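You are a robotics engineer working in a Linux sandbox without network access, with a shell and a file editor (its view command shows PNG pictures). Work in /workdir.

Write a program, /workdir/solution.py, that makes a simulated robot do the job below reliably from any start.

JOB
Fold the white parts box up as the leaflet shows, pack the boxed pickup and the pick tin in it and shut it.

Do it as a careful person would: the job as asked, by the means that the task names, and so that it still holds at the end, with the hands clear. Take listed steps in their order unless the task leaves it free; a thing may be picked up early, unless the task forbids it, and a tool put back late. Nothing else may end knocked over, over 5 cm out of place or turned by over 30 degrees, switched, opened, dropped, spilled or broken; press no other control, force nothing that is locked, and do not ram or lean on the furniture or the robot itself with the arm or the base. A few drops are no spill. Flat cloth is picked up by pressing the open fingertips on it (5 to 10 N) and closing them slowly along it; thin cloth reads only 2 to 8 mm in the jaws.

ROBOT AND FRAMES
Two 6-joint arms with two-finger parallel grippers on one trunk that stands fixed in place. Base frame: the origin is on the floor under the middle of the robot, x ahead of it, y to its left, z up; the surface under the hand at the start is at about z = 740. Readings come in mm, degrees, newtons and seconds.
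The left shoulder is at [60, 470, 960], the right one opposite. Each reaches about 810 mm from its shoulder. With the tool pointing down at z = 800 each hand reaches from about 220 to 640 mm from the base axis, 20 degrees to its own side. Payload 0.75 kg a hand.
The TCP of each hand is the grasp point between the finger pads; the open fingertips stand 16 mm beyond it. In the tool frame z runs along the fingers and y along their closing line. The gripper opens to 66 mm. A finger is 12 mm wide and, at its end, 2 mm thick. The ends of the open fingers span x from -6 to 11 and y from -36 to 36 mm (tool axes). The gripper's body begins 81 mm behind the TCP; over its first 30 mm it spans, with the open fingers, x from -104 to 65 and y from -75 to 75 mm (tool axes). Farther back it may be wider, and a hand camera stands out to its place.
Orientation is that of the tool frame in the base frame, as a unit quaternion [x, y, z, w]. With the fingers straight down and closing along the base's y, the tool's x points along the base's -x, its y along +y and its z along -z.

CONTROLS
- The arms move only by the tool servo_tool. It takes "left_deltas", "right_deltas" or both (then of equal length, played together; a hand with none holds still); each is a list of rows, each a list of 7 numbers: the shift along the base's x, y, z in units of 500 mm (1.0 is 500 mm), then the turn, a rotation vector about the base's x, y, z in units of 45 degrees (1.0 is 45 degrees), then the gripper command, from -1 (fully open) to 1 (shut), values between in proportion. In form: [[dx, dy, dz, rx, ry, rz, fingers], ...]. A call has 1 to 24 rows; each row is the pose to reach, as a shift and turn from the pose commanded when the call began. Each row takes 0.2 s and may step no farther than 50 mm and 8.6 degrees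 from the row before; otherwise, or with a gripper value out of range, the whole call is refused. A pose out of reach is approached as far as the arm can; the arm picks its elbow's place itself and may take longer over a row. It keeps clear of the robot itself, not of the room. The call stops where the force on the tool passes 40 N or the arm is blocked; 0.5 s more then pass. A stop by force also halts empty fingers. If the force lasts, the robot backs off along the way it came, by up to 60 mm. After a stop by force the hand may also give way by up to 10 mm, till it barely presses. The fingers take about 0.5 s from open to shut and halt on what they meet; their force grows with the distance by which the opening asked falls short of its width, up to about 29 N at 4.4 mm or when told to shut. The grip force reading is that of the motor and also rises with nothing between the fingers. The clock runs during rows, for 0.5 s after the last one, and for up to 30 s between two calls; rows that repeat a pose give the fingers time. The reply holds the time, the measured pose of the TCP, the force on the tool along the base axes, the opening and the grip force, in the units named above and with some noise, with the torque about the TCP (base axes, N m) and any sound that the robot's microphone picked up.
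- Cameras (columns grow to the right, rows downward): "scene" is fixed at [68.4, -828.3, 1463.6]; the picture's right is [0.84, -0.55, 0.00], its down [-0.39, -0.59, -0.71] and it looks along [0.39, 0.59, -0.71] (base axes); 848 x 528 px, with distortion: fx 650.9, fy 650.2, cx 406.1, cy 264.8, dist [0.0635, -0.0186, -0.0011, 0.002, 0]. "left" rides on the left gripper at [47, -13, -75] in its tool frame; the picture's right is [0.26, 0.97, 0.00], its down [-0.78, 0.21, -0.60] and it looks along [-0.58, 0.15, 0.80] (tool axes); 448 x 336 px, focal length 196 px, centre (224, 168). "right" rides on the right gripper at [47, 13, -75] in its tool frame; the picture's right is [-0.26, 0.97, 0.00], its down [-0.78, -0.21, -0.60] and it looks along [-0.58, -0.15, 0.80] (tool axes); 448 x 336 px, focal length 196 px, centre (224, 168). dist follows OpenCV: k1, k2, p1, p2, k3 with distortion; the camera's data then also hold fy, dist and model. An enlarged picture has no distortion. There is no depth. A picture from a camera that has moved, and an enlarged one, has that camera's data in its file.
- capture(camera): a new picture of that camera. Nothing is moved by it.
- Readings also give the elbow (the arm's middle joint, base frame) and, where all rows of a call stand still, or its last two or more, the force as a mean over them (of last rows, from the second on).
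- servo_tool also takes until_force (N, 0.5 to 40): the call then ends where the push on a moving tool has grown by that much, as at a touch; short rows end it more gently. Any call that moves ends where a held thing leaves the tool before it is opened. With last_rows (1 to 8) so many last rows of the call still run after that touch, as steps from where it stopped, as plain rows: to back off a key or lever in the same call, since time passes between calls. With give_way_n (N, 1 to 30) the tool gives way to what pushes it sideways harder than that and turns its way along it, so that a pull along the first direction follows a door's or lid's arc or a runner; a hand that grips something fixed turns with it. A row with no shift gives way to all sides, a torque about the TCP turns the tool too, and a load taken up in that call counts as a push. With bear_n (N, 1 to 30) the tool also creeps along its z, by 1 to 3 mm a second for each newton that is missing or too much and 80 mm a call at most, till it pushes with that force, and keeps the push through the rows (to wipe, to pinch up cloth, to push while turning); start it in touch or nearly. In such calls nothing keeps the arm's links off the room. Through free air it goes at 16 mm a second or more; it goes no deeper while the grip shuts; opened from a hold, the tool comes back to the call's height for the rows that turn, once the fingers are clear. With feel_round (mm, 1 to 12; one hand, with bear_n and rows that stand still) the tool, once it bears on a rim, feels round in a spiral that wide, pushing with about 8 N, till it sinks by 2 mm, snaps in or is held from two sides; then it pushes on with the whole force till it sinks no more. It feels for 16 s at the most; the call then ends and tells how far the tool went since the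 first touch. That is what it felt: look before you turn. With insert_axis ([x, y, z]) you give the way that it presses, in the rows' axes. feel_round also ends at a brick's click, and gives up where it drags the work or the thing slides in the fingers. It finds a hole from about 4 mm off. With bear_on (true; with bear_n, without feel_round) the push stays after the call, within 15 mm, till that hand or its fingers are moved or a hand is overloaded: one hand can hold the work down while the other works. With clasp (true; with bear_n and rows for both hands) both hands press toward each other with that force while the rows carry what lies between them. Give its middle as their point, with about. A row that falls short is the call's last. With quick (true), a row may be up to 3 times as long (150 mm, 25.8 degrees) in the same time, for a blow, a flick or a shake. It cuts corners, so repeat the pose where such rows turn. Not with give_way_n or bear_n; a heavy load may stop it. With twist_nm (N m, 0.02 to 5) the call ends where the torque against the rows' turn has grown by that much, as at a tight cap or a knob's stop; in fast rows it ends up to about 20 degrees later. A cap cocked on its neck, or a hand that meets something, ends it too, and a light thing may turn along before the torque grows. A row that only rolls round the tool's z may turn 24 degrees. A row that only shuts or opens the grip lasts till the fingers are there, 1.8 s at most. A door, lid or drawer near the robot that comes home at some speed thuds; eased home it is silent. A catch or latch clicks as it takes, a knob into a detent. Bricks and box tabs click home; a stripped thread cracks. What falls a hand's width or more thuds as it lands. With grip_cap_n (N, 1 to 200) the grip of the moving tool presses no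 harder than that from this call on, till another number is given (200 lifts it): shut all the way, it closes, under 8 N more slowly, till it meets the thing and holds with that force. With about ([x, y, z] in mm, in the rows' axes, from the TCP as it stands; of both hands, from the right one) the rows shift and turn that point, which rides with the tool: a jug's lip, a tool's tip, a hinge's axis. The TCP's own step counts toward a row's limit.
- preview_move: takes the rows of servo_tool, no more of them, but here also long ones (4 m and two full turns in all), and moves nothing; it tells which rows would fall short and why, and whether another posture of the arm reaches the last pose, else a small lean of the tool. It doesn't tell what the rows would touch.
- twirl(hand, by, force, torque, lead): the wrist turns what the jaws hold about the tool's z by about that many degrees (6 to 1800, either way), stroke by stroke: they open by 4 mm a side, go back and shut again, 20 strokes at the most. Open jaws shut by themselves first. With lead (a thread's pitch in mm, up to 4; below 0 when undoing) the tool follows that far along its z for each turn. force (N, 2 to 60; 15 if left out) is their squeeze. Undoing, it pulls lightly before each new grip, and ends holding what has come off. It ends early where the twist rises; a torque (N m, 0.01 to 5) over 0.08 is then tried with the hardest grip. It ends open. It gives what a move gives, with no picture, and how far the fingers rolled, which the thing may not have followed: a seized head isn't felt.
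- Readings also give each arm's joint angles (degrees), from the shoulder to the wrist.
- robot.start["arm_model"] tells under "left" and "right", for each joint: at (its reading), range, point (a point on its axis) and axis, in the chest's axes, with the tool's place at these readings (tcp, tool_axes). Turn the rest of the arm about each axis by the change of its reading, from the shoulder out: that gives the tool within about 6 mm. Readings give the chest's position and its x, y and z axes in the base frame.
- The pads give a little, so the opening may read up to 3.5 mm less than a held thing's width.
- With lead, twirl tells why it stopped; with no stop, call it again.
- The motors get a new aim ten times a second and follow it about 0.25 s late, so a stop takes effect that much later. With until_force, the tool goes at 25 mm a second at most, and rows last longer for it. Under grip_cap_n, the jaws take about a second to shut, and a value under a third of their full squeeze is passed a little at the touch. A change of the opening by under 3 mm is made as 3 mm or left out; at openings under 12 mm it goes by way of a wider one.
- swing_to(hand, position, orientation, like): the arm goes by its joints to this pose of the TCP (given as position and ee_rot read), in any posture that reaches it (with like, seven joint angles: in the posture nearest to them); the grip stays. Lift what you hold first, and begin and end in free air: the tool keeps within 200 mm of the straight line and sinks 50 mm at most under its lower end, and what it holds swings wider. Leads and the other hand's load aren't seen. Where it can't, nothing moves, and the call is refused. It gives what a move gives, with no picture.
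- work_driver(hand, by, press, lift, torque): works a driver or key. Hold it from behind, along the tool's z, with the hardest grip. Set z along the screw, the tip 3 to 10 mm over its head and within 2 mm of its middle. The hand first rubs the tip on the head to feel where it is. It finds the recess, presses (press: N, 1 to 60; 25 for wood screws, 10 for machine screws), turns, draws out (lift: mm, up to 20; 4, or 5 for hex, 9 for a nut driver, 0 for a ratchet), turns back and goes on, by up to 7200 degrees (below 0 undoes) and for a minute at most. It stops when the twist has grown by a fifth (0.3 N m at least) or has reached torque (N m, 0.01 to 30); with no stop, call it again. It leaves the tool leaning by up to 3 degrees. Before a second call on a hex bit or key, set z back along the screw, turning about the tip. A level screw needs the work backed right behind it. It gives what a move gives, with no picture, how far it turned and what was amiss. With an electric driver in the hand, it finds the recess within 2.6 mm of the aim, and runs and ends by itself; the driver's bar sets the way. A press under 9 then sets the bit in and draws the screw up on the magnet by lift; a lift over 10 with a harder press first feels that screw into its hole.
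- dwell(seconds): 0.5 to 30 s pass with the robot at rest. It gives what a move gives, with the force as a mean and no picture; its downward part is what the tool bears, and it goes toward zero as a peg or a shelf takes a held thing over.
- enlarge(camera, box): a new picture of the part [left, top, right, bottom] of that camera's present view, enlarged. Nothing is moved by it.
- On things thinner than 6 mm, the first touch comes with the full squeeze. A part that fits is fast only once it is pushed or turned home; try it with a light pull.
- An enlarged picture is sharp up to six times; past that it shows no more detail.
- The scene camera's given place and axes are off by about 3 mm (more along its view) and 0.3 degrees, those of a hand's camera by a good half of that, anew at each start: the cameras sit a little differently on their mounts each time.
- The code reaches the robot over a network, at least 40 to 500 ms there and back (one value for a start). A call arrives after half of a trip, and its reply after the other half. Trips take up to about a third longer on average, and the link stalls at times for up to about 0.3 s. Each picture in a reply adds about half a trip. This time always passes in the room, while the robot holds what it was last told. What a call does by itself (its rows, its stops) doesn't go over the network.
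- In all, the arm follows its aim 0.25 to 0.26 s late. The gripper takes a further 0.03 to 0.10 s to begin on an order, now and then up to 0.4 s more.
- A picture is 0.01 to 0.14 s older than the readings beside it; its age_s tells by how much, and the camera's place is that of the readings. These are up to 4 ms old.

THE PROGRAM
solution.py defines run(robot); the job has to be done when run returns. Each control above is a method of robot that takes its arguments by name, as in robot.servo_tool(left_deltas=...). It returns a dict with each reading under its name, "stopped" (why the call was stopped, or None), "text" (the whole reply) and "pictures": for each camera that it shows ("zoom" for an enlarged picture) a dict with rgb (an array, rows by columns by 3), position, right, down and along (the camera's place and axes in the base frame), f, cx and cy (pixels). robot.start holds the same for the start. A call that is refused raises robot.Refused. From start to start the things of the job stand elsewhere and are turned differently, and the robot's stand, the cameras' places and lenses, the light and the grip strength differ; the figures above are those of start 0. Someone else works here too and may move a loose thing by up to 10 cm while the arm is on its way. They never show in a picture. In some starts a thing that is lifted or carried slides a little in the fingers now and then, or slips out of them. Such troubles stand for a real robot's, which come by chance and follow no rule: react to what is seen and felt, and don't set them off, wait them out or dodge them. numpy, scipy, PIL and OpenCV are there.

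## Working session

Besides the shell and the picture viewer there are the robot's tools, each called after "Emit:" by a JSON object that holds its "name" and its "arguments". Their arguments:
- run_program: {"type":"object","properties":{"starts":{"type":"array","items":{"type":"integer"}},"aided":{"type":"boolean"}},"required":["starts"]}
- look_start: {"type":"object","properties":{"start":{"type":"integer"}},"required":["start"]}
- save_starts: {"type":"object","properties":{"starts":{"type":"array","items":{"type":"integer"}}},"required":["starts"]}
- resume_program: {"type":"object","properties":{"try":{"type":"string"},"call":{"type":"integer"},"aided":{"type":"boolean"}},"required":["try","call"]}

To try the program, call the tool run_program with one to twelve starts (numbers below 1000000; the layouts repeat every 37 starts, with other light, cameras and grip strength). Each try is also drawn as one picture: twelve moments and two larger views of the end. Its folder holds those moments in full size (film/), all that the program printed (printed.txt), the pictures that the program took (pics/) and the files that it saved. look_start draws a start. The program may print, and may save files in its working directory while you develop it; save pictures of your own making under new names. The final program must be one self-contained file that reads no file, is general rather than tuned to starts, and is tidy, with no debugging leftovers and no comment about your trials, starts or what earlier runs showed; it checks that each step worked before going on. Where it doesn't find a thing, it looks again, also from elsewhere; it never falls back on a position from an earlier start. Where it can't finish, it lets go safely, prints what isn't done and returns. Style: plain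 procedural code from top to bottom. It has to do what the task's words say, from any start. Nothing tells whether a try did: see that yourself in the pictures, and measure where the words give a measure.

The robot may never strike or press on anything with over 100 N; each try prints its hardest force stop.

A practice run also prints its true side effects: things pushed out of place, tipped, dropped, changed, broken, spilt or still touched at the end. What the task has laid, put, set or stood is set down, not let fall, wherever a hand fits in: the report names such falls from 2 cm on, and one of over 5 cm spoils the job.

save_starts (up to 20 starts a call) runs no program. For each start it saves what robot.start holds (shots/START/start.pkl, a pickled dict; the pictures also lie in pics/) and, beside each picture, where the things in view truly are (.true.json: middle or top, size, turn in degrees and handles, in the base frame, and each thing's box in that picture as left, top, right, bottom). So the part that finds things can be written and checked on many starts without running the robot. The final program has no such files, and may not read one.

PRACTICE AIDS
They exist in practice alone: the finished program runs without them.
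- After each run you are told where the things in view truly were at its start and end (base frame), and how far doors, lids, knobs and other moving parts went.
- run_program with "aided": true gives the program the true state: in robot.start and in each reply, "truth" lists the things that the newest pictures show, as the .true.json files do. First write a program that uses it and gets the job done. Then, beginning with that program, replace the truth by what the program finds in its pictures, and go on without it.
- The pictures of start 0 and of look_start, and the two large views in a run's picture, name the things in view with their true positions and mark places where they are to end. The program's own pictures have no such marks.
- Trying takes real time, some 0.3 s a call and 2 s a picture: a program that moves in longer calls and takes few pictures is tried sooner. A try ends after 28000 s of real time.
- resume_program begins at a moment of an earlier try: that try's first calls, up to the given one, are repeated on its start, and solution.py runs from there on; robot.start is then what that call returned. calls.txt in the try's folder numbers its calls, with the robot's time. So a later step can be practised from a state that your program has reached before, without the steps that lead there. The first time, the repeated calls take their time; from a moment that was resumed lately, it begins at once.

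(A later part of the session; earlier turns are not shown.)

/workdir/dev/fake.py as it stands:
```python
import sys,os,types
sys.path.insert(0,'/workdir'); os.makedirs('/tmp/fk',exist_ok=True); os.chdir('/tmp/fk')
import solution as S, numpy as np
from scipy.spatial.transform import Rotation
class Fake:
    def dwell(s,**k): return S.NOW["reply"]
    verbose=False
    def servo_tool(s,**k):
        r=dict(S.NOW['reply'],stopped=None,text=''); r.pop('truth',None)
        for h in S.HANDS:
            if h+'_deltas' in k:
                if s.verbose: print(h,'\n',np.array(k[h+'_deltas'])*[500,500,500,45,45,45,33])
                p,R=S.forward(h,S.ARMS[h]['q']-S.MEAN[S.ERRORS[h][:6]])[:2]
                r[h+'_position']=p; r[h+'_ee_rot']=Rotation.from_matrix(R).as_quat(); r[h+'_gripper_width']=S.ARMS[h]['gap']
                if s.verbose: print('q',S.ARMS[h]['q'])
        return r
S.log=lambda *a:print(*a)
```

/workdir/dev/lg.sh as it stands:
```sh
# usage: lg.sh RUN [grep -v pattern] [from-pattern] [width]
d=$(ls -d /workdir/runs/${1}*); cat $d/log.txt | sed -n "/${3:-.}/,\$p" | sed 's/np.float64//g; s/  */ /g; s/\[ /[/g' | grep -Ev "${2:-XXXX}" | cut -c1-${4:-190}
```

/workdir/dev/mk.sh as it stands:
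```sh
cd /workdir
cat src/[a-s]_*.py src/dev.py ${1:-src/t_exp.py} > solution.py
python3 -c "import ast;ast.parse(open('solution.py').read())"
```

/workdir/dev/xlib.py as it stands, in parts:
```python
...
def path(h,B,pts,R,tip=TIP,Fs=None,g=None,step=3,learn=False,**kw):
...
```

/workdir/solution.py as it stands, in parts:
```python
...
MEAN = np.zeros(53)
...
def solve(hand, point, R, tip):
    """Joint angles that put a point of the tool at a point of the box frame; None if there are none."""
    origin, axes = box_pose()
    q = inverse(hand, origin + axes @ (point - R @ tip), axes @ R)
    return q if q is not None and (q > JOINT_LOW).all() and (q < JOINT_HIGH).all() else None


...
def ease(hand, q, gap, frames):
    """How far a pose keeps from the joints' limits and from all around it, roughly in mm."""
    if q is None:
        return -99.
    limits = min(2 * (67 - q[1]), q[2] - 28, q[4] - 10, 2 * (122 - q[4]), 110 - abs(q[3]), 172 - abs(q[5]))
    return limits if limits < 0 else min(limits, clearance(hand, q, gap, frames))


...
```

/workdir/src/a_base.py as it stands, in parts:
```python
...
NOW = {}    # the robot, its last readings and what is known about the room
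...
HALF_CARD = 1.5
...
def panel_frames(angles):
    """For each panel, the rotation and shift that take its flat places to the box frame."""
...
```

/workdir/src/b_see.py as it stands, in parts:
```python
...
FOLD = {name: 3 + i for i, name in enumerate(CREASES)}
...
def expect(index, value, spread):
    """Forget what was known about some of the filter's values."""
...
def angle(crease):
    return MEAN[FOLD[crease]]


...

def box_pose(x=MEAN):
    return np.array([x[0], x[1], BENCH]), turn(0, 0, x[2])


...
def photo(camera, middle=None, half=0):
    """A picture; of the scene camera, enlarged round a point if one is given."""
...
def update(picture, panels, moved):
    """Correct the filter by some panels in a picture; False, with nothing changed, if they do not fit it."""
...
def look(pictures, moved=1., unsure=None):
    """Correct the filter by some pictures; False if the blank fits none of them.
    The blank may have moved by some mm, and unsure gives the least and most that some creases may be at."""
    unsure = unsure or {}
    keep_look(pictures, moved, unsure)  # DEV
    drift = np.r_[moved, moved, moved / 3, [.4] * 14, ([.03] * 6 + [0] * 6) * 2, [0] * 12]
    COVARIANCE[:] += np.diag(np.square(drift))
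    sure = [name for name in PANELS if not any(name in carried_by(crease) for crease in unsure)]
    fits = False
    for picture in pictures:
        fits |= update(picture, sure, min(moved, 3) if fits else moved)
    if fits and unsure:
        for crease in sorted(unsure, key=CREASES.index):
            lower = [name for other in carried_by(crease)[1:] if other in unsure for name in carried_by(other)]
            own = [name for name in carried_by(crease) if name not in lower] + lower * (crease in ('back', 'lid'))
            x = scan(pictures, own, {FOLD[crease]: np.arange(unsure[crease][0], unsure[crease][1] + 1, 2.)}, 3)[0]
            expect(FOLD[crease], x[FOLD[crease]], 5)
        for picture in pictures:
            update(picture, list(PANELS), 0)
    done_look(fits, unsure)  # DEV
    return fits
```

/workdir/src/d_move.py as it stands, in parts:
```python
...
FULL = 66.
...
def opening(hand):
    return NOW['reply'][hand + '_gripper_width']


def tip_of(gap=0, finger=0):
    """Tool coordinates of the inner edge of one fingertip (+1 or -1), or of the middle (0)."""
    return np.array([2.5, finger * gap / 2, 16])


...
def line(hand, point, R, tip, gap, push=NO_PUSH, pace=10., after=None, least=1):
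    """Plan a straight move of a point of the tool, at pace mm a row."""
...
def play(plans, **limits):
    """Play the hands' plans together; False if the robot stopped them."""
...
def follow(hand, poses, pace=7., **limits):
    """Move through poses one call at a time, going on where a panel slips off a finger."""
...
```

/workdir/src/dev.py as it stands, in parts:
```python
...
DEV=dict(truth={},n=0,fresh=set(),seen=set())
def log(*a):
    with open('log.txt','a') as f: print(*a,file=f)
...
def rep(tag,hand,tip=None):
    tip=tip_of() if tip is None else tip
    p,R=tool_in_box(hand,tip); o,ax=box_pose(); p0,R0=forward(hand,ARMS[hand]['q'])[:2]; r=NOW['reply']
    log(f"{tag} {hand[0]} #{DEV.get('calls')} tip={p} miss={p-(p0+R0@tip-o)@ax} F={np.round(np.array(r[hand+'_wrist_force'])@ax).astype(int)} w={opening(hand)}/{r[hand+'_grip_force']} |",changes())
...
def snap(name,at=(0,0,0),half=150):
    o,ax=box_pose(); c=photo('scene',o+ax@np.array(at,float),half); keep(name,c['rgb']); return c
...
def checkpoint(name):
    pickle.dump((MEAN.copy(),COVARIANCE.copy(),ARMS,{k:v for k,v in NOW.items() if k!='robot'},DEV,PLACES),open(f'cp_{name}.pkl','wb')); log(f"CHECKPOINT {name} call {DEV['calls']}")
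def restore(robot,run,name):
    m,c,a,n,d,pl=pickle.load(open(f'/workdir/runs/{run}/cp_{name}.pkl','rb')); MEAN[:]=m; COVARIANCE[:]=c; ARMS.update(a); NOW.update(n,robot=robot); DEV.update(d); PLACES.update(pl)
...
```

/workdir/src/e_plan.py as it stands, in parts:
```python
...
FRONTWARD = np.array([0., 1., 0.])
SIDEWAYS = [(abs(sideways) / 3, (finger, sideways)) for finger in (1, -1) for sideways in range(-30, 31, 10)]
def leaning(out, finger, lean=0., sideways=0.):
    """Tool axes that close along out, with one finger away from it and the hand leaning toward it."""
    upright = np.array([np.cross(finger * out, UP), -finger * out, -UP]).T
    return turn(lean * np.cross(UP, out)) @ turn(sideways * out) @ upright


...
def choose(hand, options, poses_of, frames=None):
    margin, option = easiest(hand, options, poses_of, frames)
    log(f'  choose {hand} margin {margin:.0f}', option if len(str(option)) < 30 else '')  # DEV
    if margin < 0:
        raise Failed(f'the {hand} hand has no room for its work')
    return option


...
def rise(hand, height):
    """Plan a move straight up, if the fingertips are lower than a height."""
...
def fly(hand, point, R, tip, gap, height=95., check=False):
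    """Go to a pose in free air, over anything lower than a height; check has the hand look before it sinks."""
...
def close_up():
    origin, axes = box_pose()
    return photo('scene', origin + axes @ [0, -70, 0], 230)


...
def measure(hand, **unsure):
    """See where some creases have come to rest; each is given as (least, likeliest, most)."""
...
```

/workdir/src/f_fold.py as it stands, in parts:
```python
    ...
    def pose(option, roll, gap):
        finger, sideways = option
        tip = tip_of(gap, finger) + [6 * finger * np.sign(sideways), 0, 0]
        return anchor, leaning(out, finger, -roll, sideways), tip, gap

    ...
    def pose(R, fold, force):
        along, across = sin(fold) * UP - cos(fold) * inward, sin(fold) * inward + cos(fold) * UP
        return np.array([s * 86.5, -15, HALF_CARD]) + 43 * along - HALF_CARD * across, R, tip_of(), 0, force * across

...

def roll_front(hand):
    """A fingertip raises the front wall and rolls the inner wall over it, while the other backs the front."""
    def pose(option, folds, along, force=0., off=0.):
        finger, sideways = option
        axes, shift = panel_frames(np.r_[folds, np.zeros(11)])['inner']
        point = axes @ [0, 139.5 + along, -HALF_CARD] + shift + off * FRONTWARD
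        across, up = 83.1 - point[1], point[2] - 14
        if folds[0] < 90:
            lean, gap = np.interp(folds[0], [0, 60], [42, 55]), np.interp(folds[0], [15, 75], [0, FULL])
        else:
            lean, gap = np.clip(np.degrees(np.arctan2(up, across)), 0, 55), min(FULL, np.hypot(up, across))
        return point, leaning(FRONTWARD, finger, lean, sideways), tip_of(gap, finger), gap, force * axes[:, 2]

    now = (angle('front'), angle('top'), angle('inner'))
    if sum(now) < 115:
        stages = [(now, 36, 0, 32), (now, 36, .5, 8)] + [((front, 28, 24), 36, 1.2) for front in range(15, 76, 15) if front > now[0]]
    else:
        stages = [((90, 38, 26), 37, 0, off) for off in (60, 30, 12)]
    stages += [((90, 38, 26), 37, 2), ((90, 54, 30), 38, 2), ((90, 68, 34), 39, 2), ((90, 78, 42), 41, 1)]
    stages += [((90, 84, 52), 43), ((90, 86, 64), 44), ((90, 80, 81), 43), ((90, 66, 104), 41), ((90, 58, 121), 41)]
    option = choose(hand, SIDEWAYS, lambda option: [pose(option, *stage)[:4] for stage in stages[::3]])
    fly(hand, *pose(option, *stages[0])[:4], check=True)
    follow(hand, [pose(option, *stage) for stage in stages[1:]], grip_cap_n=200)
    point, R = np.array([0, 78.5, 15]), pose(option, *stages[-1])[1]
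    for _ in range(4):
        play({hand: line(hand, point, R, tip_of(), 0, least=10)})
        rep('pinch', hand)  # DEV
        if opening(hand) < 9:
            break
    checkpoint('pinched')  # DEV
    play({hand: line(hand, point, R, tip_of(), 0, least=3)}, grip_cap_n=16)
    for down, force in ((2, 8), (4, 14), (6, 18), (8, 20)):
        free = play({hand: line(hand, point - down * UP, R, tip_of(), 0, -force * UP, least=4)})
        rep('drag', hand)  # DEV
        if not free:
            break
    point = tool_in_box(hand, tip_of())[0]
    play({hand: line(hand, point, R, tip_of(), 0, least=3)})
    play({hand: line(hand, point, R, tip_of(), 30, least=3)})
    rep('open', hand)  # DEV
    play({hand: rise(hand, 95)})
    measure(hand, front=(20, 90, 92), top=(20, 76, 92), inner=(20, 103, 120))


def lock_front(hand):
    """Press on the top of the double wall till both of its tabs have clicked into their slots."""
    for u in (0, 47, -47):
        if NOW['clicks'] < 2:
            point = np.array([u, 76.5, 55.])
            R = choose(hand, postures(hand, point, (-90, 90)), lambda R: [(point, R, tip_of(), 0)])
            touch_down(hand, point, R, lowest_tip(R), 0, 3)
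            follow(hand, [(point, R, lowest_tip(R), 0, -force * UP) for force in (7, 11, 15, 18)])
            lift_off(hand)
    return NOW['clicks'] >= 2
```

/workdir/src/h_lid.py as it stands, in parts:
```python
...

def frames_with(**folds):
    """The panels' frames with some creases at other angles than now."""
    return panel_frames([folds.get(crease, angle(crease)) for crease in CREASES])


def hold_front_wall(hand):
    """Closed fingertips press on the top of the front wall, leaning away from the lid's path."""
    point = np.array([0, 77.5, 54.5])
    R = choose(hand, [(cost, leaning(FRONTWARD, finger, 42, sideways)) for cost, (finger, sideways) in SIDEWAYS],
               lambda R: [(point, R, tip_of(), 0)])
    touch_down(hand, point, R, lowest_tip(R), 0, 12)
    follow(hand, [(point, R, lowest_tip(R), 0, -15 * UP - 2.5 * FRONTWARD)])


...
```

Emit:
{"name": "resume_program", "arguments": {"try": "runs/038_start4", "call": 373, "aided": true}}

```text
start 4: the program crashed; ended at 894 s after 8 calls; force stops 0; side effects: po box front is still touched; po box inner is still touched; picture: runs/039_start4/film.png
truly, at the start (base frame, mm): white parts box middle [328.0, -105.0, 741.0], turned 172.0 degrees; boxed pickup middle [554.0, 213.0, 750.0], turned -171.0 degrees; white parts box inside top [328.0, -107.0, 743.0], turned 172.0 degrees; pick tin middle [377.0, 276.0, 749.0], turned -58.0 degrees; white parts box inner wall middle [351.0, 58.0, 741.0], turned to -0.0 degrees (shut 90.0, open 0.0); white parts box left side middle [439.0, -121.0, 741.0], turned to 0.0 degrees (shut 90.0, open 0.0); white parts box front wall middle [343.0, 1.0, 741.0], turned to -0.0 degrees (shut 90.0, open 0.0); white parts box back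 wall middle [312.0, -212.0, 741.0], turned to -0.0 degrees (shut 90.0, open 0.0); green power plug middle [433.0, 388.0, 745.0], turned -90.0 degrees; white parts box right side middle [217.0, -89.0, 741.0], turned to -0.0 degrees (shut 90.0, open 0.0); white parts box wall top middle [347.0, 29.0, 741.0], turned to -0.0 degrees (shut 90.0, open 0.0); white parts box left front ear middle [454.0, -15.0, 741.0], turned to -0.0 degrees (shut 90.0, open 0.0); white parts box left back ear middle [423.0, -227.0, 741.0], turned to 0.0 degrees (shut 90.0, open 0.0); green power lead middle [340.0, 421.0, 743.0]; white parts box right front ear middle [232.0, 17.0, 741.0], turned to -0.0 degrees (shut 90.0, open 0.0); white parts box right back ear middle [202.0, -195.0, 741.0], turned to 0.0 degrees (shut 90.0, open 0.0)
truly, at the end (base frame, mm): white parts box middle [397.0, -35.0, 741.0], turned 178.0 degrees; boxed pickup middle [554.0, 213.0, 750.0], turned -171.0 degrees; white parts box inside top [397.0, -37.0, 743.0], turned 178.0 degrees; pick tin middle [377.0, 276.0, 749.0], turned -58.0 degrees; white parts box inner wall middle [400.0, 40.0, 771.0], turned to 118.7 degrees (shut 90.0, open 0.0); white parts box wall top middle [400.0, 43.0, 794.0], turned to 60.8 degrees (shut 90.0, open 0.0); white parts box back wall middle [393.0, -143.0, 741.0], turned to 0.0 degrees (shut 90.0, open 0.0); white parts box left back ear middle [452.0, -114.0, 767.0], turned to 94.2 degrees (shut 90.0, open 0.0); white parts box right back ear middle [336.0, -109.0, 767.0], turned to 94.7 degrees (shut 90.0, open 0.0); white parts box left side middle [484.0, -39.0, 767.0], turned to 90.2 degrees (shut 90.0, open 0.0); white parts box right side middle [311.0, -32.0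, 767.0], turned to 90.1 degrees (shut 90.0, open 0.0); white parts box lid middle [389.0, -244.0, 741.0], turned to -0.0 degrees (shut 90.0, open 0.0); white parts box left lid wing middle [491.0, -252.0, 742.0], turned to 0.2 degrees (shut 90.0, open 0.0); white parts box right lid wing middle [287.0, -244.0, 742.0], turned to 0.1 degrees (shut 90.0, open 0.0); white parts box lid flap middle [385.0, -342.0, 742.0], turned to 0.2 degrees (shut 90.0, open 0.0); leaflet middle [695.0, -150.0, 873.0], turned -90.0 degrees
truly, parts that move: white parts box inner wall turns from 90 (shut) to 0 (open) degrees: -0 at the start, -0 to 135.7 on the way, 118.7 at the end; white parts box left side turns from 90 (shut) to 0 (open) degrees: 0 at the start, 0 to 90.2 on the way, 90.2 at the end; white parts box front wall turns from 90 (shut) to 0 (open) degrees: -0 at the start, -0 to 90.6 on the way, 90.5 at the end; white parts box back wall turns from 90 (shut) to 0 (open) degrees: -0 at the start, -1.6 to 1.2 on the way, 0 at the end; white parts box right side turns from 90 (shut) to 0 (open) degrees: -0 at the start, -0 to 90.2 on the way, 90.1 at the end; white parts box wall top turns from 90 (shut) to 0 (open) degrees: -0 at the start, -0 to 60.8 on the way, 60.8 at the end; white parts box left front ear turns from 90 (shut) to 0 (open) degrees: -0 at the start, -0 to 94.9 on the way, 90 at the end; white parts box left back ear turns from 90 (shut) to 0 (open) degrees: 0 at the start, 0 to 94.7 on the way, 94.2 at the end
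Traceback (most recent call last):
  File "solution.py", line 1761, in run
    play({hand: line(hand, point, turn(roll,0,0)@R, tip_of(), 0, -force*UP, least=4)}); fine(f'roll {roll} {force}')
                ~~~~^^^^^^^^^^^^^^^^^^^^^^^^^^^^^^^^^^^^^^^^^^^^^^^^^^^^^^^^^^^^^^^^
  File "solution.py", line 641, in line
    last = step_at(hand, point, R, tip, gap, np.asarray(push, float))
  File "solution.py", line 628, in step_at
    raise Failed(f'the {hand} hand cannot reach its work')
<run_path>.Failed: the left hand cannot reach its work
```

```bash
cd /workdir; sh dev/lg.sh 039 'choose' '.' 170 | tail -32
```

```text
start tip=[1.2 81. 13.5] lean=6.3 F=[2. -3. -6.] w=9.0/23.9 F=90.5 T=58.5 I=120.9 [397.0, -38.0, 744.0] 0
up tip=[1. 80.7 19.7] lean=6.7 F=[5. -6. -4.] w=13.6/3.5 F=90.5 T=49.5 I=123.3 [398.0, -36.0, 745.0] 2
shut tip=[-1.2 84.7 17.6] lean=5.9 F=[5. -6. -1.] w=9.3/23.8 F=90.5 T=58.1 I=121.3 [396.0, -34.0, 746.0] 1
roll 0 10 tip=[-0.9 85.7 12.2] lean=4.9 F=[-7. 7. 7.] w=8.7/22.1 F=90.5 T=59.5 I=120.0 [396.0, -34.0, 743.0] 1
roll 0 18 tip=[-0.5 85.6 12. ] lean=4.7 F=[-3. 1. 16.] w=8.7/22.4 F=90.5 T=59.9 I=119.6 [396.0, -34.0, 743.0] 1
roll 4 18 tip=[-0.6 85.4 11.9] lean=1.0 F=[-5. 4. 12.] w=8.4/21.7 F=90.5 T=60.4 I=119.1 [396.0, -34.0, 742.0] 0
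roll 8 18 tip=[-0.6 85.6 11.6] lean=-2.5 F=[-7. 7. 14.] w=8.4/21.2 F=90.5 T=60.7 I=118.9 [396.0, -34.0, 741.0] 0
roll 12 18 tip=[0.8 84.7 11.4] lean=-5.8 F=[-7. 8. 13.] w=9.0/23.2 F=90.5 T=60.8 I=118.7 [397.0, -35.0, 741.0] 0
```

```bash
cd /workdir; python3 - <<'E'
p='src/f_fold.py'; s=open(p).read()
a=s.index("    now = (angle('front'), angle('top'), angle('inner'))"); b=s.index("def lock_front")
s=s[:a]+'''    now = (angle('front'), angle('top'), angle('inner'))
    top, inner = now[1] + 8, now[2] + 12
    stages = [(now, 36, 0, 32), (now, 36, .5, 8)]
    stages += [((front, top, inner), along, 1.5) for front, along in ((15, 34), (30, 26), (45, 16), (60, 10), (75, 8), (88, 8))]
    stages += [((90, top + 6, inner + 4), 8, 7), ((90, 35, inner + 6), 9, 11), ((90, 55, inner + 6), 11, 11), ((90, 75, inner + 4), 14, 9)]
    stages += [((90, 86, 36), 22, 5), ((90, 86, 40), 32, 3)]
    stages += [((90, 84, 52), 43), ((90, 86, 64), 44), ((90, 80, 81), 44), ((90, 66, 104), 44), ((90, 58, 121), 44)]
    option = choose(hand, SIDEWAYS, lambda option: [pose(option, *stage)[:4] for stage in stages[::3]])
    fly(hand, *pose(option, *stages[0])[:4], check=True)
    follow(hand, [pose(option, *stage) for stage in stages[1:]], grip_cap_n=200)
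    point, R = np.array([0, 78.5, 13]), leaning(FRONTWARD, option[0], 0, option[1])
    for _ in range(4):
        play({hand: line(hand, point, R, tip_of(), 0, least=10)})
        rep('pinch', hand)  # DEV
        if opening(hand) < 9:
            break
    play({hand: line(hand, point, R, tip_of(), 30, least=3)})
    rep('open', hand)  # DEV
    play({hand: rise(hand, 95)})
    rep('up', hand)  # DEV


'''+s[b:]
open(p,'w').write(s)
E
cat > src/t_exp.py <<'E'
def run(robot):
    restore(robot,'037_start4','curled'); DEV.update(assist=True,strict=True)
    NOW['clicks']=0
    roll_front('left')
    snap('front',(0,40,20),130)
    look([close_up(),photo('left')],6,{'front':(20,92),'top':(20,92),'inner':(20,120)})
    checkpoint('rolled')
E
sh dev/mk.sh
```

```text
(no output)
```

Emit:
{"name": "resume_program", "arguments": {"try": "runs/037_start4", "call": 348, "aided": true}}

```text
start 4: the program ran to its end; ended at 872 s after 27 calls; force stops 0; side effects: po box is still touched; po box inner is still touched; picture: runs/040_start4/film.png
truly, at the start (base frame, mm): white parts box middle [328.0, -105.0, 741.0], turned 172.0 degrees; boxed pickup middle [554.0, 213.0, 750.0], turned -171.0 degrees; white parts box inside top [328.0, -107.0, 743.0], turned 172.0 degrees; pick tin middle [377.0, 276.0, 749.0], turned -58.0 degrees; white parts box inner wall middle [351.0, 58.0, 741.0], turned to -0.0 degrees (shut 90.0, open 0.0); white parts box left side middle [439.0, -121.0, 741.0], turned to 0.0 degrees (shut 90.0, open 0.0); white parts box front wall middle [343.0, 1.0, 741.0], turned to -0.0 degrees (shut 90.0, open 0.0); white parts box back wall middle [312.0, -212.0, 741.0], turned to -0.0 degrees (shut 90.0, open 0.0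); green power plug middle [433.0, 388.0, 745.0], turned -90.0 degrees; white parts box right side middle [217.0, -89.0, 741.0], turned to -0.0 degrees (shut 90.0, open 0.0); white parts box wall top middle [347.0, 29.0, 741.0], turned to -0.0 degrees (shut 90.0, open 0.0); white parts box left front ear middle [454.0, -15.0, 741.0], turned to -0.0 degrees (shut 90.0, open 0.0); white parts box left back ear middle [423.0, -227.0, 741.0], turned to 0.0 degrees (shut 90.0, open 0.0); green power lead middle [340.0, 421.0, 743.0]; white parts box right front ear middle [232.0, 17.0, 741.0], turned to -0.0 degrees (shut 90.0, open 0.0); white parts box right back ear middle [202.0, -195.0, 741.0], turned to 0.0 degrees (shut 90.0, open 0.0)
truly, at the end (base frame, mm): white parts box middle [399.0, -47.0, 741.0], turned 179.0 degrees; boxed pickup middle [554.0, 213.0, 750.0], turned -171.0 degrees; white parts box inside top [399.0, -48.0, 743.0], turned 179.0 degrees; pick tin middle [377.0, 276.0, 749.0], turned -58.0 degrees; white parts box inner wall middle [400.0, 58.0, 816.0], turned to 36.7 degrees (shut 90.0, open 0.0); white parts box back wall middle [397.0, -154.0, 741.0], turned to 0.1 degrees (shut 90.0, open 0.0); white parts box left back ear middle [458.0, -124.0, 769.0], turned to 94.7 degrees (shut 90.0, open 0.0); white parts box right back ear middle [338.0, -121.0, 768.0], turned to 95.9 degrees (shut 90.0, open 0.0); white parts box wall top middle [400.0, 63.0, 788.0], turned to 7.5 degrees (shut 90.0, open 0.0); white parts box front wall middle [400.0, 48.0, 763.0], turned to 58.7 degrees (shut 90.0, open 0.0); white parts box left front ear middle [459.0, 28.0, 769.0], turned to 94.9 degrees (shut 90.0, open 0.0); white parts box left side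 middle [487.0, -48.0, 767.0], turned to 85.4 degrees (shut 90.0, open 0.0); white parts box right side middle [311.0, -45.0, 767.0], turned to 87.0 degrees (shut 90.0, open 0.0); white parts box right front ear middle [341.0, 29.0, 769.0], turned to 96.4 degrees (shut 90.0, open 0.0); white parts box lid middle [396.0, -256.0, 742.0], turned to -0.1 degrees (shut 90.0, open 0.0); white parts box left lid wing middle [497.0, -261.0, 742.0], turned to 0.1 degrees (shut 90.0, open 0.0)
truly, parts that move: white parts box inner wall turns from 90 (shut) to 0 (open) degrees: -0 at the start, -0 to 84.9 on the way, 36.7 at the end; white parts box left side turns from 90 (shut) to 0 (open) degrees: 0 at the start, 0 to 85.4 on the way, 85.4 at the end; white parts box front wall turns from 90 (shut) to 0 (open) degrees: -0 at the start, -0 to 82.5 on the way, 58.7 at the end; white parts box back wall turns from 90 (shut) to 0 (open) degrees: -0 at the start, -0 to 0.1 on the way, 0.1 at the end; white parts box right side turns from 90 (shut) to 0 (open) degrees: -0 at the start, -0 to 87.1 on the way, 87 at the end; white parts box wall top turns from 90 (shut) to 0 (open) degrees: -0 at the start, -0 to 19.3 on the way, 7.5 at the end; white parts box left front ear turns from 90 (shut) to 0 (open) degrees: -0 at the start, -0 to 94.9 on the way, 94.9 at the end; white parts box left back ear turns from 90 (shut) to 0 (open) degrees: 0 at the start, 0 to 94.7 on the way, 94.7 at the end
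```

```bash
cd /workdir; sh dev/lg.sh 040 'choose' '.' 170 | tail -36
```

```text
 look81 l79/154 T=9~1(4) box=[395.8 -43.8 -1.6] off=[-2.2 1.2 -0.6]
 . l #352 tip=[1.5 180.1 18.8] miss=[1.5 0.8 -0.7] F=[-3 3 2] w=0.0/21.5 | Efn=96 T=5 I=21 box=398,-45,-1 t0
 . l #353 tip=[4.6 154.5 50.3] miss=[4.6 2. 1.7] F=[0 2 0] w=0.0/22.5 | F=10 T=14 I=41
 . l #354 tip=[5.1 139.9 56.6] miss=[5.1 3.5 -0.8] F=[-4 5 3] w=15.8/0.1 | F=13 T=18 I=53
 . l #355 tip=[6.3 124.9 58.8] miss=[6.3 3.9 -0.9] F=[-3 4 3] w=32.9/0.1 | F=16 I=70
 . l #356 tip=[6.4 111.7 60.7] miss=[6.4 5. -1.6] F=[-3 4 2] w=49.0/0.1 | I=85
 . l #357 tip=[6.8 97.2 60.5] miss=[6.8 6. -4.5] F=[-3 5 3] w=66.0/0.0 | F=4 T=8 I=44
 . l #358 tip=[2.8 82.5 58.9] miss=[2.8 5.8 -6.7] F=[-3 4 1] w=66.0/0.0 | F=12
 . l #359 tip=[-1. 80.5 47. ] miss=[-1. 7.8 -17.1] F=[-3 4 1] w=52.1/2.0 | F=17
 . l #360 tip=[-1.8 81.2 41.5] miss=[-1.8 11.9 -20.6] F=[-3 7 7] w=49.0/0.1 | F=15
 . l #361 tip=[-1. 81.8 39. ] miss=[-1. 17. -18.1] F=[-13 12 17] w=46.8/0.1 | 
 . l #362 tip=[3.8 81.4 35.5] miss=[3.8 20.1 -14.8] F=[-10 11 16] w=41.2/0.0 | F=18
 . l #363 tip=[7.4 75.1 29.8] miss=[7.4 19.9 -12.7] F=[-3 6 0] w=39.4/1.5 | F=24 I=42
 . l #364 tip=[9.4 65.6 25.4] miss=[9.4 17.8 -9.9] F=[-1 5 1] w=43.1/2.1 | F=36
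 . l #365 tip=[11.2 55.5 23.7] miss=[11.2 11.8 0.4] F=[-6 10 6] w=41.5/3.6 | F=57 I=38 box=399,-47,-1 t0
 . l #366 tip=[11.4 60. 20.9] miss=[11.4 8.7 5.3] F=[-6 9 7] w=33.8/4.4 | F=68 I=34
 . l #367 tip=[11.8 65.2 21.9] miss=[11.8 6.2 9.4] F=[-7 9 12] w=25.7/5.6 | F=72 I=28
 . l #368 tip=[12. 71.7 23. ] miss=[12. 5.7 10.8] F=[6 -1 6] w=18.0/3.2 | T=6 I=24
 . l #369 tip=[12. 78.8 23.5] miss=[12. 5.4 11.4] F=[5 -1 6] w=11.2/2.6 | I=21
pinch l #370 tip=[11.6 79.6 25.5] miss=[11.6 1.1 12.5] F=[4 -3 2] w=2.8/28.0 | F=82 T=0 I=11
open l #371 tip=[10. 80.1 24.9] miss=[10. 1.6 11.9] F=[2 0 0] w=29.8/0.2 | F=68 T=6 I=27
up l #372 tip=[12.3 81.5 98.3] miss=[2.3 1.4 3.3] F=[4 -4 -1] w=29.8/0.4 | F=59 I=37
 look83 s178/250 l6/83 s210/294 l25/134 F=39~3(59) T=20~4(8) I=58~4(37) box=[396.9 -48.4 -1.2] off=[-2.1 -1.4 -0.2] BAD
CHECKPOINT rolled call 375
```

```bash
cd /workdir; python3 - <<'E'
p='src/f_fold.py'; s=open(p).read()
a=s.index("def roll_front(hand):"); b=s.index("def lock_front")
s=s[:a]+'''def on_inner_wall(option, folds, along, force=0., off=0.):
    """One fingertip on the inner wall's outer face, some way along from its crease; the other backs the front wall."""
    finger, sideways = option
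    axes, shift = panel_frames(np.r_[folds, np.zeros(11)])['inner']
    point = axes @ [0, 139.5 + along, -HALF_CARD] + shift + off * FRONTWARD
    across, up = 83.1 - point[1], point[2] - 14
    if folds[0] < 90:
        lean, gap = np.interp(folds[0], [0, 60], [42, 55]), np.interp(folds[0], [15, 75], [0, FULL])
    else:
        lean, gap = np.clip(np.degrees(np.arctan2(up, across)), 0, 55), min(FULL, np.hypot(up, across))
    return point, leaning(FRONTWARD, finger, lean, sideways), tip_of(gap, finger), gap, force * axes @ [0, .3, 1]


def stroke_front(hand, stages):
    option = choose(hand, SIDEWAYS, lambda option: [on_inner_wall(option, *stage)[:4] for stage in stages[::3]])
    fly(hand, *on_inner_wall(option, *stages[0])[:4], check=True)
    follow(hand, [on_inner_wall(option, *stage) for stage in stages[1:]], grip_cap_n=200)
    return option


def raise_front(hand):
    """A fingertip under the curled inner wall raises the front wall, which springs back part of the way."""
    now = angle('front'), angle('top'), angle('inner')
    stages = [((front, now[1] + 10, now[2] + 16), 36, 1.2) for front in (15, 30, 45, 60, 75, 85) if front > now[0]]
    stroke_front(hand, [(now, 36, 0, 32), (now, 36, .5, 8)] + stages + [((65, *now[1:]), 36), ((40, *now[1:]), 36)])
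    play({hand: rise(hand, 120)})
    measure(hand, front=(0, 52, 70), inner=(now[2] - 10, now[2] + 4, now[2] + 30))


def roll_front(hand):
    """Push close to the inner wall's crease, so that the narrow top folds first; roll the rest over and pinch it home."""
    front, top, inner = now = angle('front'), angle('top'), angle('inner')
    stages = [(now, 5, 0, 25), (now, 5, .5, 5)] + [((fold, top + 3, inner + 3), 6, 2) for fold in (60, 75, 88) if fold > front]
    stages += [((90, top + 8, inner + 10), 8, 7), ((90, 35, inner + 14), 9, 11), ((90, 55, inner + 14), 11, 11)]
    stages += [((90, 75, inner + 10), 14, 9), ((90, 86, 36), 22, 5), ((90, 86, 40), 32, 3)]
    stages += [((90, 84, 52), 43), ((90, 86, 64), 44), ((90, 80, 81), 44), ((90, 66, 104), 44), ((90, 58, 121), 44)]
    finger, sideways = stroke_front(hand, stages)
    point, R = np.array([0, 78.5, 13]), leaning(FRONTWARD, finger, 0, sideways)
    for _ in range(4):
        play({hand: line(hand, point, R, tip_of(), 0, least=10)})
        rep('pinch', hand)  # DEV
        if opening(hand) < 9:
            break
    play({hand: line(hand, point, R, tip_of(), 30, least=3)})
    rep('open', hand)  # DEV
    play({hand: rise(hand, 95)})
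    rep('up', hand)  # DEV


'''+s[b:]
open(p,'w').write(s)
E
cat > src/t_exp.py <<'E'
def run(robot):
    restore(robot,'037_start4','curled'); DEV.update(assist=True,strict=True)
    NOW['clicks']=0
    raise_front('left')
    checkpoint('up')
    roll_front('left')
    snap('front',(0,40,20),130)
    look([close_up(),photo('left')],6,{'front':(20,92),'top':(20,92),'inner':(20,120)})
    checkpoint('rolled')
E
sh dev/mk.sh
```

```text
(no output)
```

Emit:
{"name": "resume_program", "arguments": {"try": "runs/037_start4", "call": 348, "aided": true}}

```text
start 4: the program crashed; ended at 852 s after 15 calls; force stops 0; side effects: po box is still touched; picture: runs/041_start4/film.png
truly, at the start (base frame, mm): white parts box middle [328.0, -105.0, 741.0], turned 172.0 degrees; boxed pickup middle [554.0, 213.0, 750.0], turned -171.0 degrees; white parts box inside top [328.0, -107.0, 743.0], turned 172.0 degrees; pick tin middle [377.0, 276.0, 749.0], turned -58.0 degrees; white parts box inner wall middle [351.0, 58.0, 741.0], turned to -0.0 degrees (shut 90.0, open 0.0); white parts box left side middle [439.0, -121.0, 741.0], turned to 0.0 degrees (shut 90.0, open 0.0); white parts box front wall middle [343.0, 1.0, 741.0], turned to -0.0 degrees (shut 90.0, open 0.0); white parts box back wall middle [312.0, -212.0, 741.0], turned to -0.0 degrees (shut 90.0, open 0.0); green power plug middle [433.0, 388.0, 745.0], turned -90.0 degrees; white parts box right side middle [217.0, -89.0, 741.0], turned to -0.0 degrees (shut 90.0, open 0.0); white parts box wall top middle [347.0, 29.0, 741.0], turned to -0.0 degrees (shut 90.0, open 0.0); white parts box left front ear middle [454.0, -15.0, 741.0], turned to -0.0 degrees (shut 90.0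, open 0.0); white parts box left back ear middle [423.0, -227.0, 741.0], turned to 0.0 degrees (shut 90.0, open 0.0); green power lead middle [340.0, 421.0, 743.0]; white parts box right front ear middle [232.0, 17.0, 741.0], turned to -0.0 degrees (shut 90.0, open 0.0); white parts box right back ear middle [202.0, -195.0, 741.0], turned to 0.0 degrees (shut 90.0, open 0.0)
truly, at the end (base frame, mm): white parts box middle [398.0, -45.0, 741.0], turned 179.0 degrees; boxed pickup middle [554.0, 213.0, 750.0], turned -171.0 degrees; white parts box inside top [398.0, -47.0, 743.0], turned 179.0 degrees; pick tin middle [377.0, 276.0, 749.0], turned -58.0 degrees; white parts box back wall middle [396.0, -152.0, 741.0], turned to 0.1 degrees (shut 90.0, open 0.0); white parts box left back ear middle [457.0, -122.0, 769.0], turned to 94.7 degrees (shut 90.0, open 0.0); white parts box right back ear middle [337.0, -119.0, 768.0], turned to 95.9 degrees (shut 90.0, open 0.0); white parts box inner wall middle [401.0, 90.0, 802.0], turned to 22.6 degrees (shut 90.0, open 0.0); white parts box left side middle [487.0, -47.0, 767.0], turned to 85.4 degrees (shut 90.0, open 0.0); white parts box wall top middle [400.0, 78.0, 777.0], turned to 5.9 degrees (shut 90.0, open 0.0); white parts box right side middle [310.0, -43.0, 767.0], turned to 87.0 degrees (shut 90.0, open 0.0); white parts box front wall middle [400.0, 56.0, 758.0], turned to 39.6 degrees (shut 90.0, open 0.0); white parts box left front ear middle [459.0, 29.0, 769.0], turned to 94.9 degrees (shut 90.0, open 0.0); white parts box right front ear middle [341.0, 31.0, 768.0], turned to 96.5 degrees (shut 90.0, open 0.0); white parts box lid middle [394.0, -254.0, 742.0], turned to -0.1 degrees (shut 90.0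, open 0.0); white parts box left lid wing middle [495.0, -260.0, 742.0], turned to 0.1 degrees (shut 90.0, open 0.0)
truly, parts that move: white parts box inner wall turns from 90 (shut) to 0 (open) degrees: -0 at the start, -0 to 43.4 on the way, 22.6 at the end; white parts box left side turns from 90 (shut) to 0 (open) degrees: 0 at the start, 0 to 85.4 on the way, 85.4 at the end; white parts box front wall turns from 90 (shut) to 0 (open) degrees: -0 at the start, -0 to 80.8 on the way, 39.6 at the end; white parts box back wall turns from 90 (shut) to 0 (open) degrees: -0 at the start, -0 to 0.1 on the way, 0.1 at the end; white parts box right side turns from 90 (shut) to 0 (open) degrees: -0 at the start, -0 to 87.1 on the way, 87 at the end; white parts box wall top turns from 90 (shut) to 0 (open) degrees: -0 at the start, -0 to 15.2 on the way, 5.9 at the end; white parts box left front ear turns from 90 (shut) to 0 (open) degrees: -0 at the start, -0 to 94.9 on the way, 94.9 at the end; white parts box left back ear turns from 90 (shut) to 0 (open) degrees: 0 at the start, 0 to 94.7 on the way, 94.7 at the end
Traceback (most recent call last):
  File "solution.py", line 1757, in run
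    roll_front('left')
    ~~~~~~~~~~^^^^^^^^
  File "solution.py", line 1259, in roll_front
    finger, sideways = stroke_front(hand, stages)
                       ~~~~~~~~~~~~^^^^^^^^^^^^^^
  File "solution.py", line 1237, in stroke_front
    option = choose(hand, SIDEWAYS, lambda option: [on_inner_wall(option, *stage)[:4] for stage in stages[::3]])
  File "solution.py", line 818, in choose
    raise Failed(f'the {hand} hand has no room for its work')
<run_path>.Failed: the left hand has no room for its work
```

```bash
cd /workdir; sh dev/lg.sh 041 'choose' '.' 170 | tail -44
```

```text
 look81 l73/148 T=9~1(4) box=[395.9 -43.8 -1.6] off=[-2.1 1.2 -0.6]
 . l #352 tip=[2.1 180. 18.6] miss=[2.1 0.7 -0.9] F=[-4 3 2] w=0.0/21.5 | Efn=96 T=4 I=21 box=398,-45,-1 t0
 . l #353 tip=[4.9 153.9 52.3] miss=[4.9 4.2 0.1] F=[0 2 0] w=0.0/22.5 | F=11 T=14 I=41
 . l #354 tip=[4.8 136.4 70.5] miss=[4.8 2.1 2.4] F=[-1 2 -2] w=16.7/0.1 | F=27
 . l #355 tip=[6.1 118.8 78.4] miss=[6.1 3.4 -1.1] F=[-4 3 3] w=32.9/0.0 | F=40 I=43
 . l #356 tip=[4.4 96.1 85.2] miss=[4.4 2.1 -0.3] F=[-3 4 2] w=49.0/0.1 | F=57 I=42
 . l #357 tip=[4.7 73. 87.1] miss=[4.7 1.1 1.3] F=[-3 3 6] w=66.0/0.3 | F=72
 . l #358 tip=[4.2 58.8 84.4] miss=[4.2 1.5 1.5] F=[-2 2 4] w=66.0/0.7 | F=81 I=43
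 . l #359 tip=[1.8 106.4 89. ] miss=[1.8 3. -1.4] F=[4 -1 -3] w=54.9/0.1 | F=60 T=8 I=28
 . l #360 tip=[2.2 141. 71.6] miss=[2.2 2. -1.2] F=[2 -1 -3] w=27.3/0.1 | F=40 T=6 I=23
 look82 s238/288 l37/77 s272/372 l47/133 F=58~2(40) I=18~4(23) box=[396. -46.7 -1.5] off=[-2. -1.7 -0.5] BAD
CHECKPOINT up call 363
```

```bash
cd /workdir; cat dev/why.py | head -40; cat > /tmp/t1.py <<'E'
import sys; sys.path.insert(0,'/workdir'); import os; os.chdir('/tmp')
exec(open('/workdir/solution.py').read())
restore(None,'041_start4','up')
front, top, inner = now = angle('front'), angle('top'), angle('inner'); print(now)
stages = [(now, 5, 0, 25), (now, 5, .5, 5)] + [((fold, top + 3, inner + 3), 6, 2) for fold in (60, 75, 88) if fold > front]
stages += [((90, top + 8, inner + 10), 8, 7), ((90, 35, inner + 14), 9, 11), ((90, 55, inner + 14), 11, 11)]
stages += [((90, 75, inner + 10), 14, 9), ((90, 86, 36), 22, 5), ((90, 86, 40), 32, 3)]
stages += [((90, 84, 52), 43), ((90, 86, 64), 44), ((90, 80, 81), 44), ((90, 66, 104), 44), ((90, 58, 121), 44)]
fr=panel_frames(MEAN[3:17])
for st in stages:
    out=[]
    for o in ((1,0),(-1,0),(1,20),(-1,-20),(1,-20),(-1,20)):
        p=on_inner_wall(o,*st); q=solve('left',*p[:3]); out.append(round(ease('left',q,p[3],fr)))
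    print(st[1:],p[0],round(p[3]),out,q)
E
python3 /tmp/t1.py
```

```text
exec(open('/workdir/dev/fake.py').read())
from solution import *
def parts(hand,q,gap,frames=None):
    if q is None: return 'unreachable'
    limits = dict(q1=2 * (67 - q[1]), q2=q[2] - 28, q4l=q[4] - 10, q4h=2 * (122 - q[4]), q3=110 - abs(q[3]), q5=172 - abs(q[5]))
    balls, radii = hand_balls(hand, q, gap)
    other = HANDS[hand == 'left']
    others, other_radii = hand_balls(other, ARMS[other]['q'], ARMS[other]['gap'])
    limits['apart'] = (np.linalg.norm(balls[:, None] - others, axis=2) - radii[:, None] - other_radii).min() - 10
    plate = np.linalg.norm(np.maximum(balls[:, [0, 2]] - ROBOT_PLATE, 0), axis=1)
    origin, axes = box_pose()
    body = (balls[:-6] - origin) @ axes
    card = np.minimum(card_distance(body, frames or panel_frames(MEAN[3:17])), body[:, 2]) - radii[:-6]
    limits.update(plate=(plate - radii).min(), card=card.min() + 5, leaf=(leaflet_distance(balls) - radii).min())
    return ' '.join(f'{k}={v:.0f}' for k,v in sorted(limits.items(),key=lambda kv:kv[1])[:2])
_choose=S.choose
def choose2(hand, options, poses_of, frames=None):
    sc=sorted([(min(25, *(ease(hand, solve(hand, *pose[:3]), pose[3], frames) for pose in poses_of(o)))-c,i) for i,(c,o) in enumerate(options)])[::-1]
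    for s,i in sc[:int(os.environ.get('TOP',2))]:
        o=options[i][1]; print('   ',hand,f'#{i} score {s:.0f}',o if len(str(o))<30 else '',[parts(hand,solve(hand,*p[:3]),p[3],frames) for p in poses_of(o)])
    return _choose(hand,options,poses_of,frames)
S.choose=choose2
S.sync=lambda *a:None; S.checkpoint=lambda *a:None; S.rep=lambda *a:None; S.snap=lambda *a:None
if __name__=='__main__': S.run(Fake())
(np.float64(39.6), np.float64(8.503088430377638), np.float64(17.950934022795))
(5, 0, 25) [  0.  153.9  43.1] 27 [24, 24, 18, -24, -25, 40] [-25.5  47.2  89.8 -62.4  64.9  25.4]
(5, 0.5, 5) [  0.  133.9  43.1] 27 [23, 24, 16, -26, -27, 37] [-27.7  48.3  87.2 -63.   64.2  23.2]
(6, 2) [  0.  110.5  58.3] 50 [17, 18, 19, -28, -30, 34] [-28.6  49.8  85.8 -67.7  65.4  26.2]
(6, 2) [ 0.  94.8 63.8] 66 [17, 18, 8, -29, -31, 31] [-29.7  50.6  84.1 -68.1  64.9  25.1]
(6, 2) [ 0.  80.5 65.2] 66 [12, 12, -6, -30, -32, 22] [-31.2  51.4  82.  -68.3  64.4  23.3]
(8, 7) [ 0.  75.1 65.9] 52 [6, 6, -16, -30, -32, 17] [-32.2  51.3  80.7 -68.2  64.3  21.5]
(9, 11) [ 0.  69.9 63. ] 51 [0, 0, -20, -31, -32, 11] [-32.7  52.   79.6 -68.3  64.   21. ]
(11, 11) [ 0.  65.  58.5] 48 [-6, -6, -17, -32, -33, 4] [-33.3  52.9  78.5 -68.5  63.7  20.6]
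(14, 9) [ 0.  60.9 52.5] 44 [-13, -13, -14, -33, -34, -2] [-33.8  53.9  77.4 -68.7  63.4  20.3]
(22, 5) [ 0.  55.2 42.5] 40 [-8, -8, 0, -26, -28, -3] [-36.2  53.7  73.1 -58.   61.7   7.1]
(32, 3) [ 0.  47.8 35.3] 41 [5, 6, 1, -3, -4, 0] [-40.   55.2  63.7 -40.8  65.3 -13.8]
(43,) [ 0.  43.7 23.2] 40 [16, 16, 10, 10, 8, 7] [-44.6  63.4  43.1 -23.3  80.7 -35.5]
(44,) [ 0.  51.3 15.5] 32 [6, 6, -99, 11, 13, -99] None
(44,) [ 0.  59.  12.5] 24 [3, 3, -99, 9, 11, -99] None
(44,) [ 0.  66.1 12.2] 17 [6, 7, -99, 12, 14, -99] None
(44,) [ 0.  73.4 12.1] 10 [10, 10, -99, 13, 17, -99] None
```

```bash
cd /workdir; python3 - <<'E'
p='src/f_fold.py'; s=open(p).read()
s=s.replace('''for stage in stages[::3]])
    fly(hand, *on_inner_wall''','''for stage in stages[::3]],
                    frames_with(front=90, top=90, inner=90))
    fly(hand, *on_inner_wall''')
s=s.replace("measure(hand, front=(0, 52, 70), inner","measure(hand, front=(0, 42, 66), inner")
open(p,'w').write(s)
p='src/h_lid.py'; s=open(p).read()
a=s.index('def frames_with'); b=s.index('def hold_front_wall'); fw=s[a:b]; s=s[:a]+s[b:]
open(p,'w').write(s)
p='src/b_see.py'; s=open(p).read()
s=s.replace("def box_pose(x=MEAN):",fw+"def box_pose(x=MEAN):")
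s=s.replace("lower * (crease in ('back', 'lid'))","lower * ('side' not in crease)")
open(p,'w').write(s)
E
cat > src/t_exp.py <<'E'
def run(robot):
    restore(robot,'041_start4','up'); DEV.update(assist=True,strict=True)
    measure('left', front=(0, 42, 66), inner=(8,22,50))
    roll_front('left')
    snap('front',(0,40,20),130)
    checkpoint('rolled')
    expect([FOLD['front'], FOLD['top'], FOLD['inner']], [90, 80, 99], [1, 4, 4])
    log(lock_front('left'))
    checkpoint('locked')
E
sh dev/mk.sh
```

```text
(no output)
```

Emit:
{"name": "resume_program", "arguments": {"try": "runs/041_start4", "call": 363, "aided": true}}

```text
start 4: the program ran to its end; ended at 959 s after 57 calls; force stops 0; side effects: po box inner is still touched; picture: runs/042_start4/film.png
truly, at the start (base frame, mm): white parts box middle [328.0, -105.0, 741.0], turned 172.0 degrees; boxed pickup middle [554.0, 213.0, 750.0], turned -171.0 degrees; white parts box inside top [328.0, -107.0, 743.0], turned 172.0 degrees; pick tin middle [377.0, 276.0, 749.0], turned -58.0 degrees; white parts box inner wall middle [351.0, 58.0, 741.0], turned to -0.0 degrees (shut 90.0, open 0.0); white parts box left side middle [439.0, -121.0, 741.0], turned to 0.0 degrees (shut 90.0, open 0.0); white parts box front wall middle [343.0, 1.0, 741.0], turned to -0.0 degrees (shut 90.0, open 0.0); white parts box back wall middle [312.0, -212.0, 741.0], turned to -0.0 degrees (shut 90.0, open 0.0); green power plug middle [433.0, 388.0, 745.0], turned -90.0 degrees; white parts box right side middle [217.0, -89.0, 741.0], turned to -0.0 degrees (shut 90.0, open 0.0); white parts box wall top middle [347.0, 29.0, 741.0], turned to -0.0 degrees (shut 90.0, open 0.0); white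 parts box left front ear middle [454.0, -15.0, 741.0], turned to -0.0 degrees (shut 90.0, open 0.0); white parts box left back ear middle [423.0, -227.0, 741.0], turned to 0.0 degrees (shut 90.0, open 0.0); green power lead middle [340.0, 421.0, 743.0]; white parts box right front ear middle [232.0, 17.0, 741.0], turned to -0.0 degrees (shut 90.0, open 0.0); white parts box right back ear middle [202.0, -195.0, 741.0], turned to 0.0 degrees (shut 90.0, open 0.0)
truly, at the end (base frame, mm): white parts box middle [388.0, -35.0, 741.0], turned 179.0 degrees; boxed pickup middle [554.0, 213.0, 750.0], turned -171.0 degrees; white parts box inside top [388.0, -37.0, 743.0], turned 179.0 degrees; pick tin middle [377.0, 276.0, 749.0], turned -58.0 degrees; white parts box left back ear middle [446.0, -112.0, 768.0], turned to 94.1 degrees (shut 90.0, open 0.0); white parts box back wall middle [387.0, -142.0, 741.0], turned to 0.0 degrees (shut 90.0, open 0.0); white parts box inner wall middle [389.0, 57.0, 798.0], turned to 72.5 degrees (shut 90.0, open 0.0); white parts box right front ear middle [330.0, 41.0, 768.0], turned to 95.2 degrees (shut 90.0, open 0.0); white parts box wall top middle [389.0, 80.0, 784.0], turned to 33.4 degrees (shut 90.0, open 0.0); white parts box right back ear middle [328.0, -110.0, 768.0], turned to 95.0 degrees (shut 90.0, open 0.0); white parts box front wall middle [389.0, 63.0, 761.0], turned to 49.9 degrees (shut 90.0, open 0.0); white parts box left side middle [475.0, -36.0, 767.0], turned to 88.8 degrees (shut 90.0, open 0.0); white parts box right side middle [300.0, -34.0, 767.0], turned to 87.0 degrees (shut 90.0, open 0.0); white parts box left front ear middle [446.0, 43.0, 768.0], turned to 89.9 degrees (shut 90.0, open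 0.0); white parts box lid middle [386.0, -244.0, 741.0], turned to -0.0 degrees (shut 90.0, open 0.0); white parts box left lid wing middle [487.0, -249.0, 742.0], turned to 0.2 degrees (shut 90.0, open 0.0)
truly, parts that move: white parts box inner wall turns from 90 (shut) to 0 (open) degrees: -0 at the start, -0 to 119.5 on the way, 72.5 at the end; white parts box left side turns from 90 (shut) to 0 (open) degrees: 0 at the start, 0 to 90.4 on the way, 88.8 at the end; white parts box front wall turns from 90 (shut) to 0 (open) degrees: -0 at the start, -0 to 92 on the way, 49.9 at the end; white parts box back wall turns from 90 (shut) to 0 (open) degrees: -0 at the start, -1 to 0.1 on the way, 0 at the end; white parts box right side turns from 90 (shut) to 0 (open) degrees: -0 at the start, -0 to 90.5 on the way, 87 at the end; white parts box wall top turns from 90 (shut) to 0 (open) degrees: -0 at the start, -0 to 64.8 on the way, 33.4 at the end; white parts box left front ear turns from 90 (shut) to 0 (open) degrees: -0 at the start, -0 to 116.7 on the way, 89.9 at the end; white parts box left back ear turns from 90 (shut) to 0 (open) degrees: 0 at the start, 0 to 94.7 on the way, 94.1 at the end
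```

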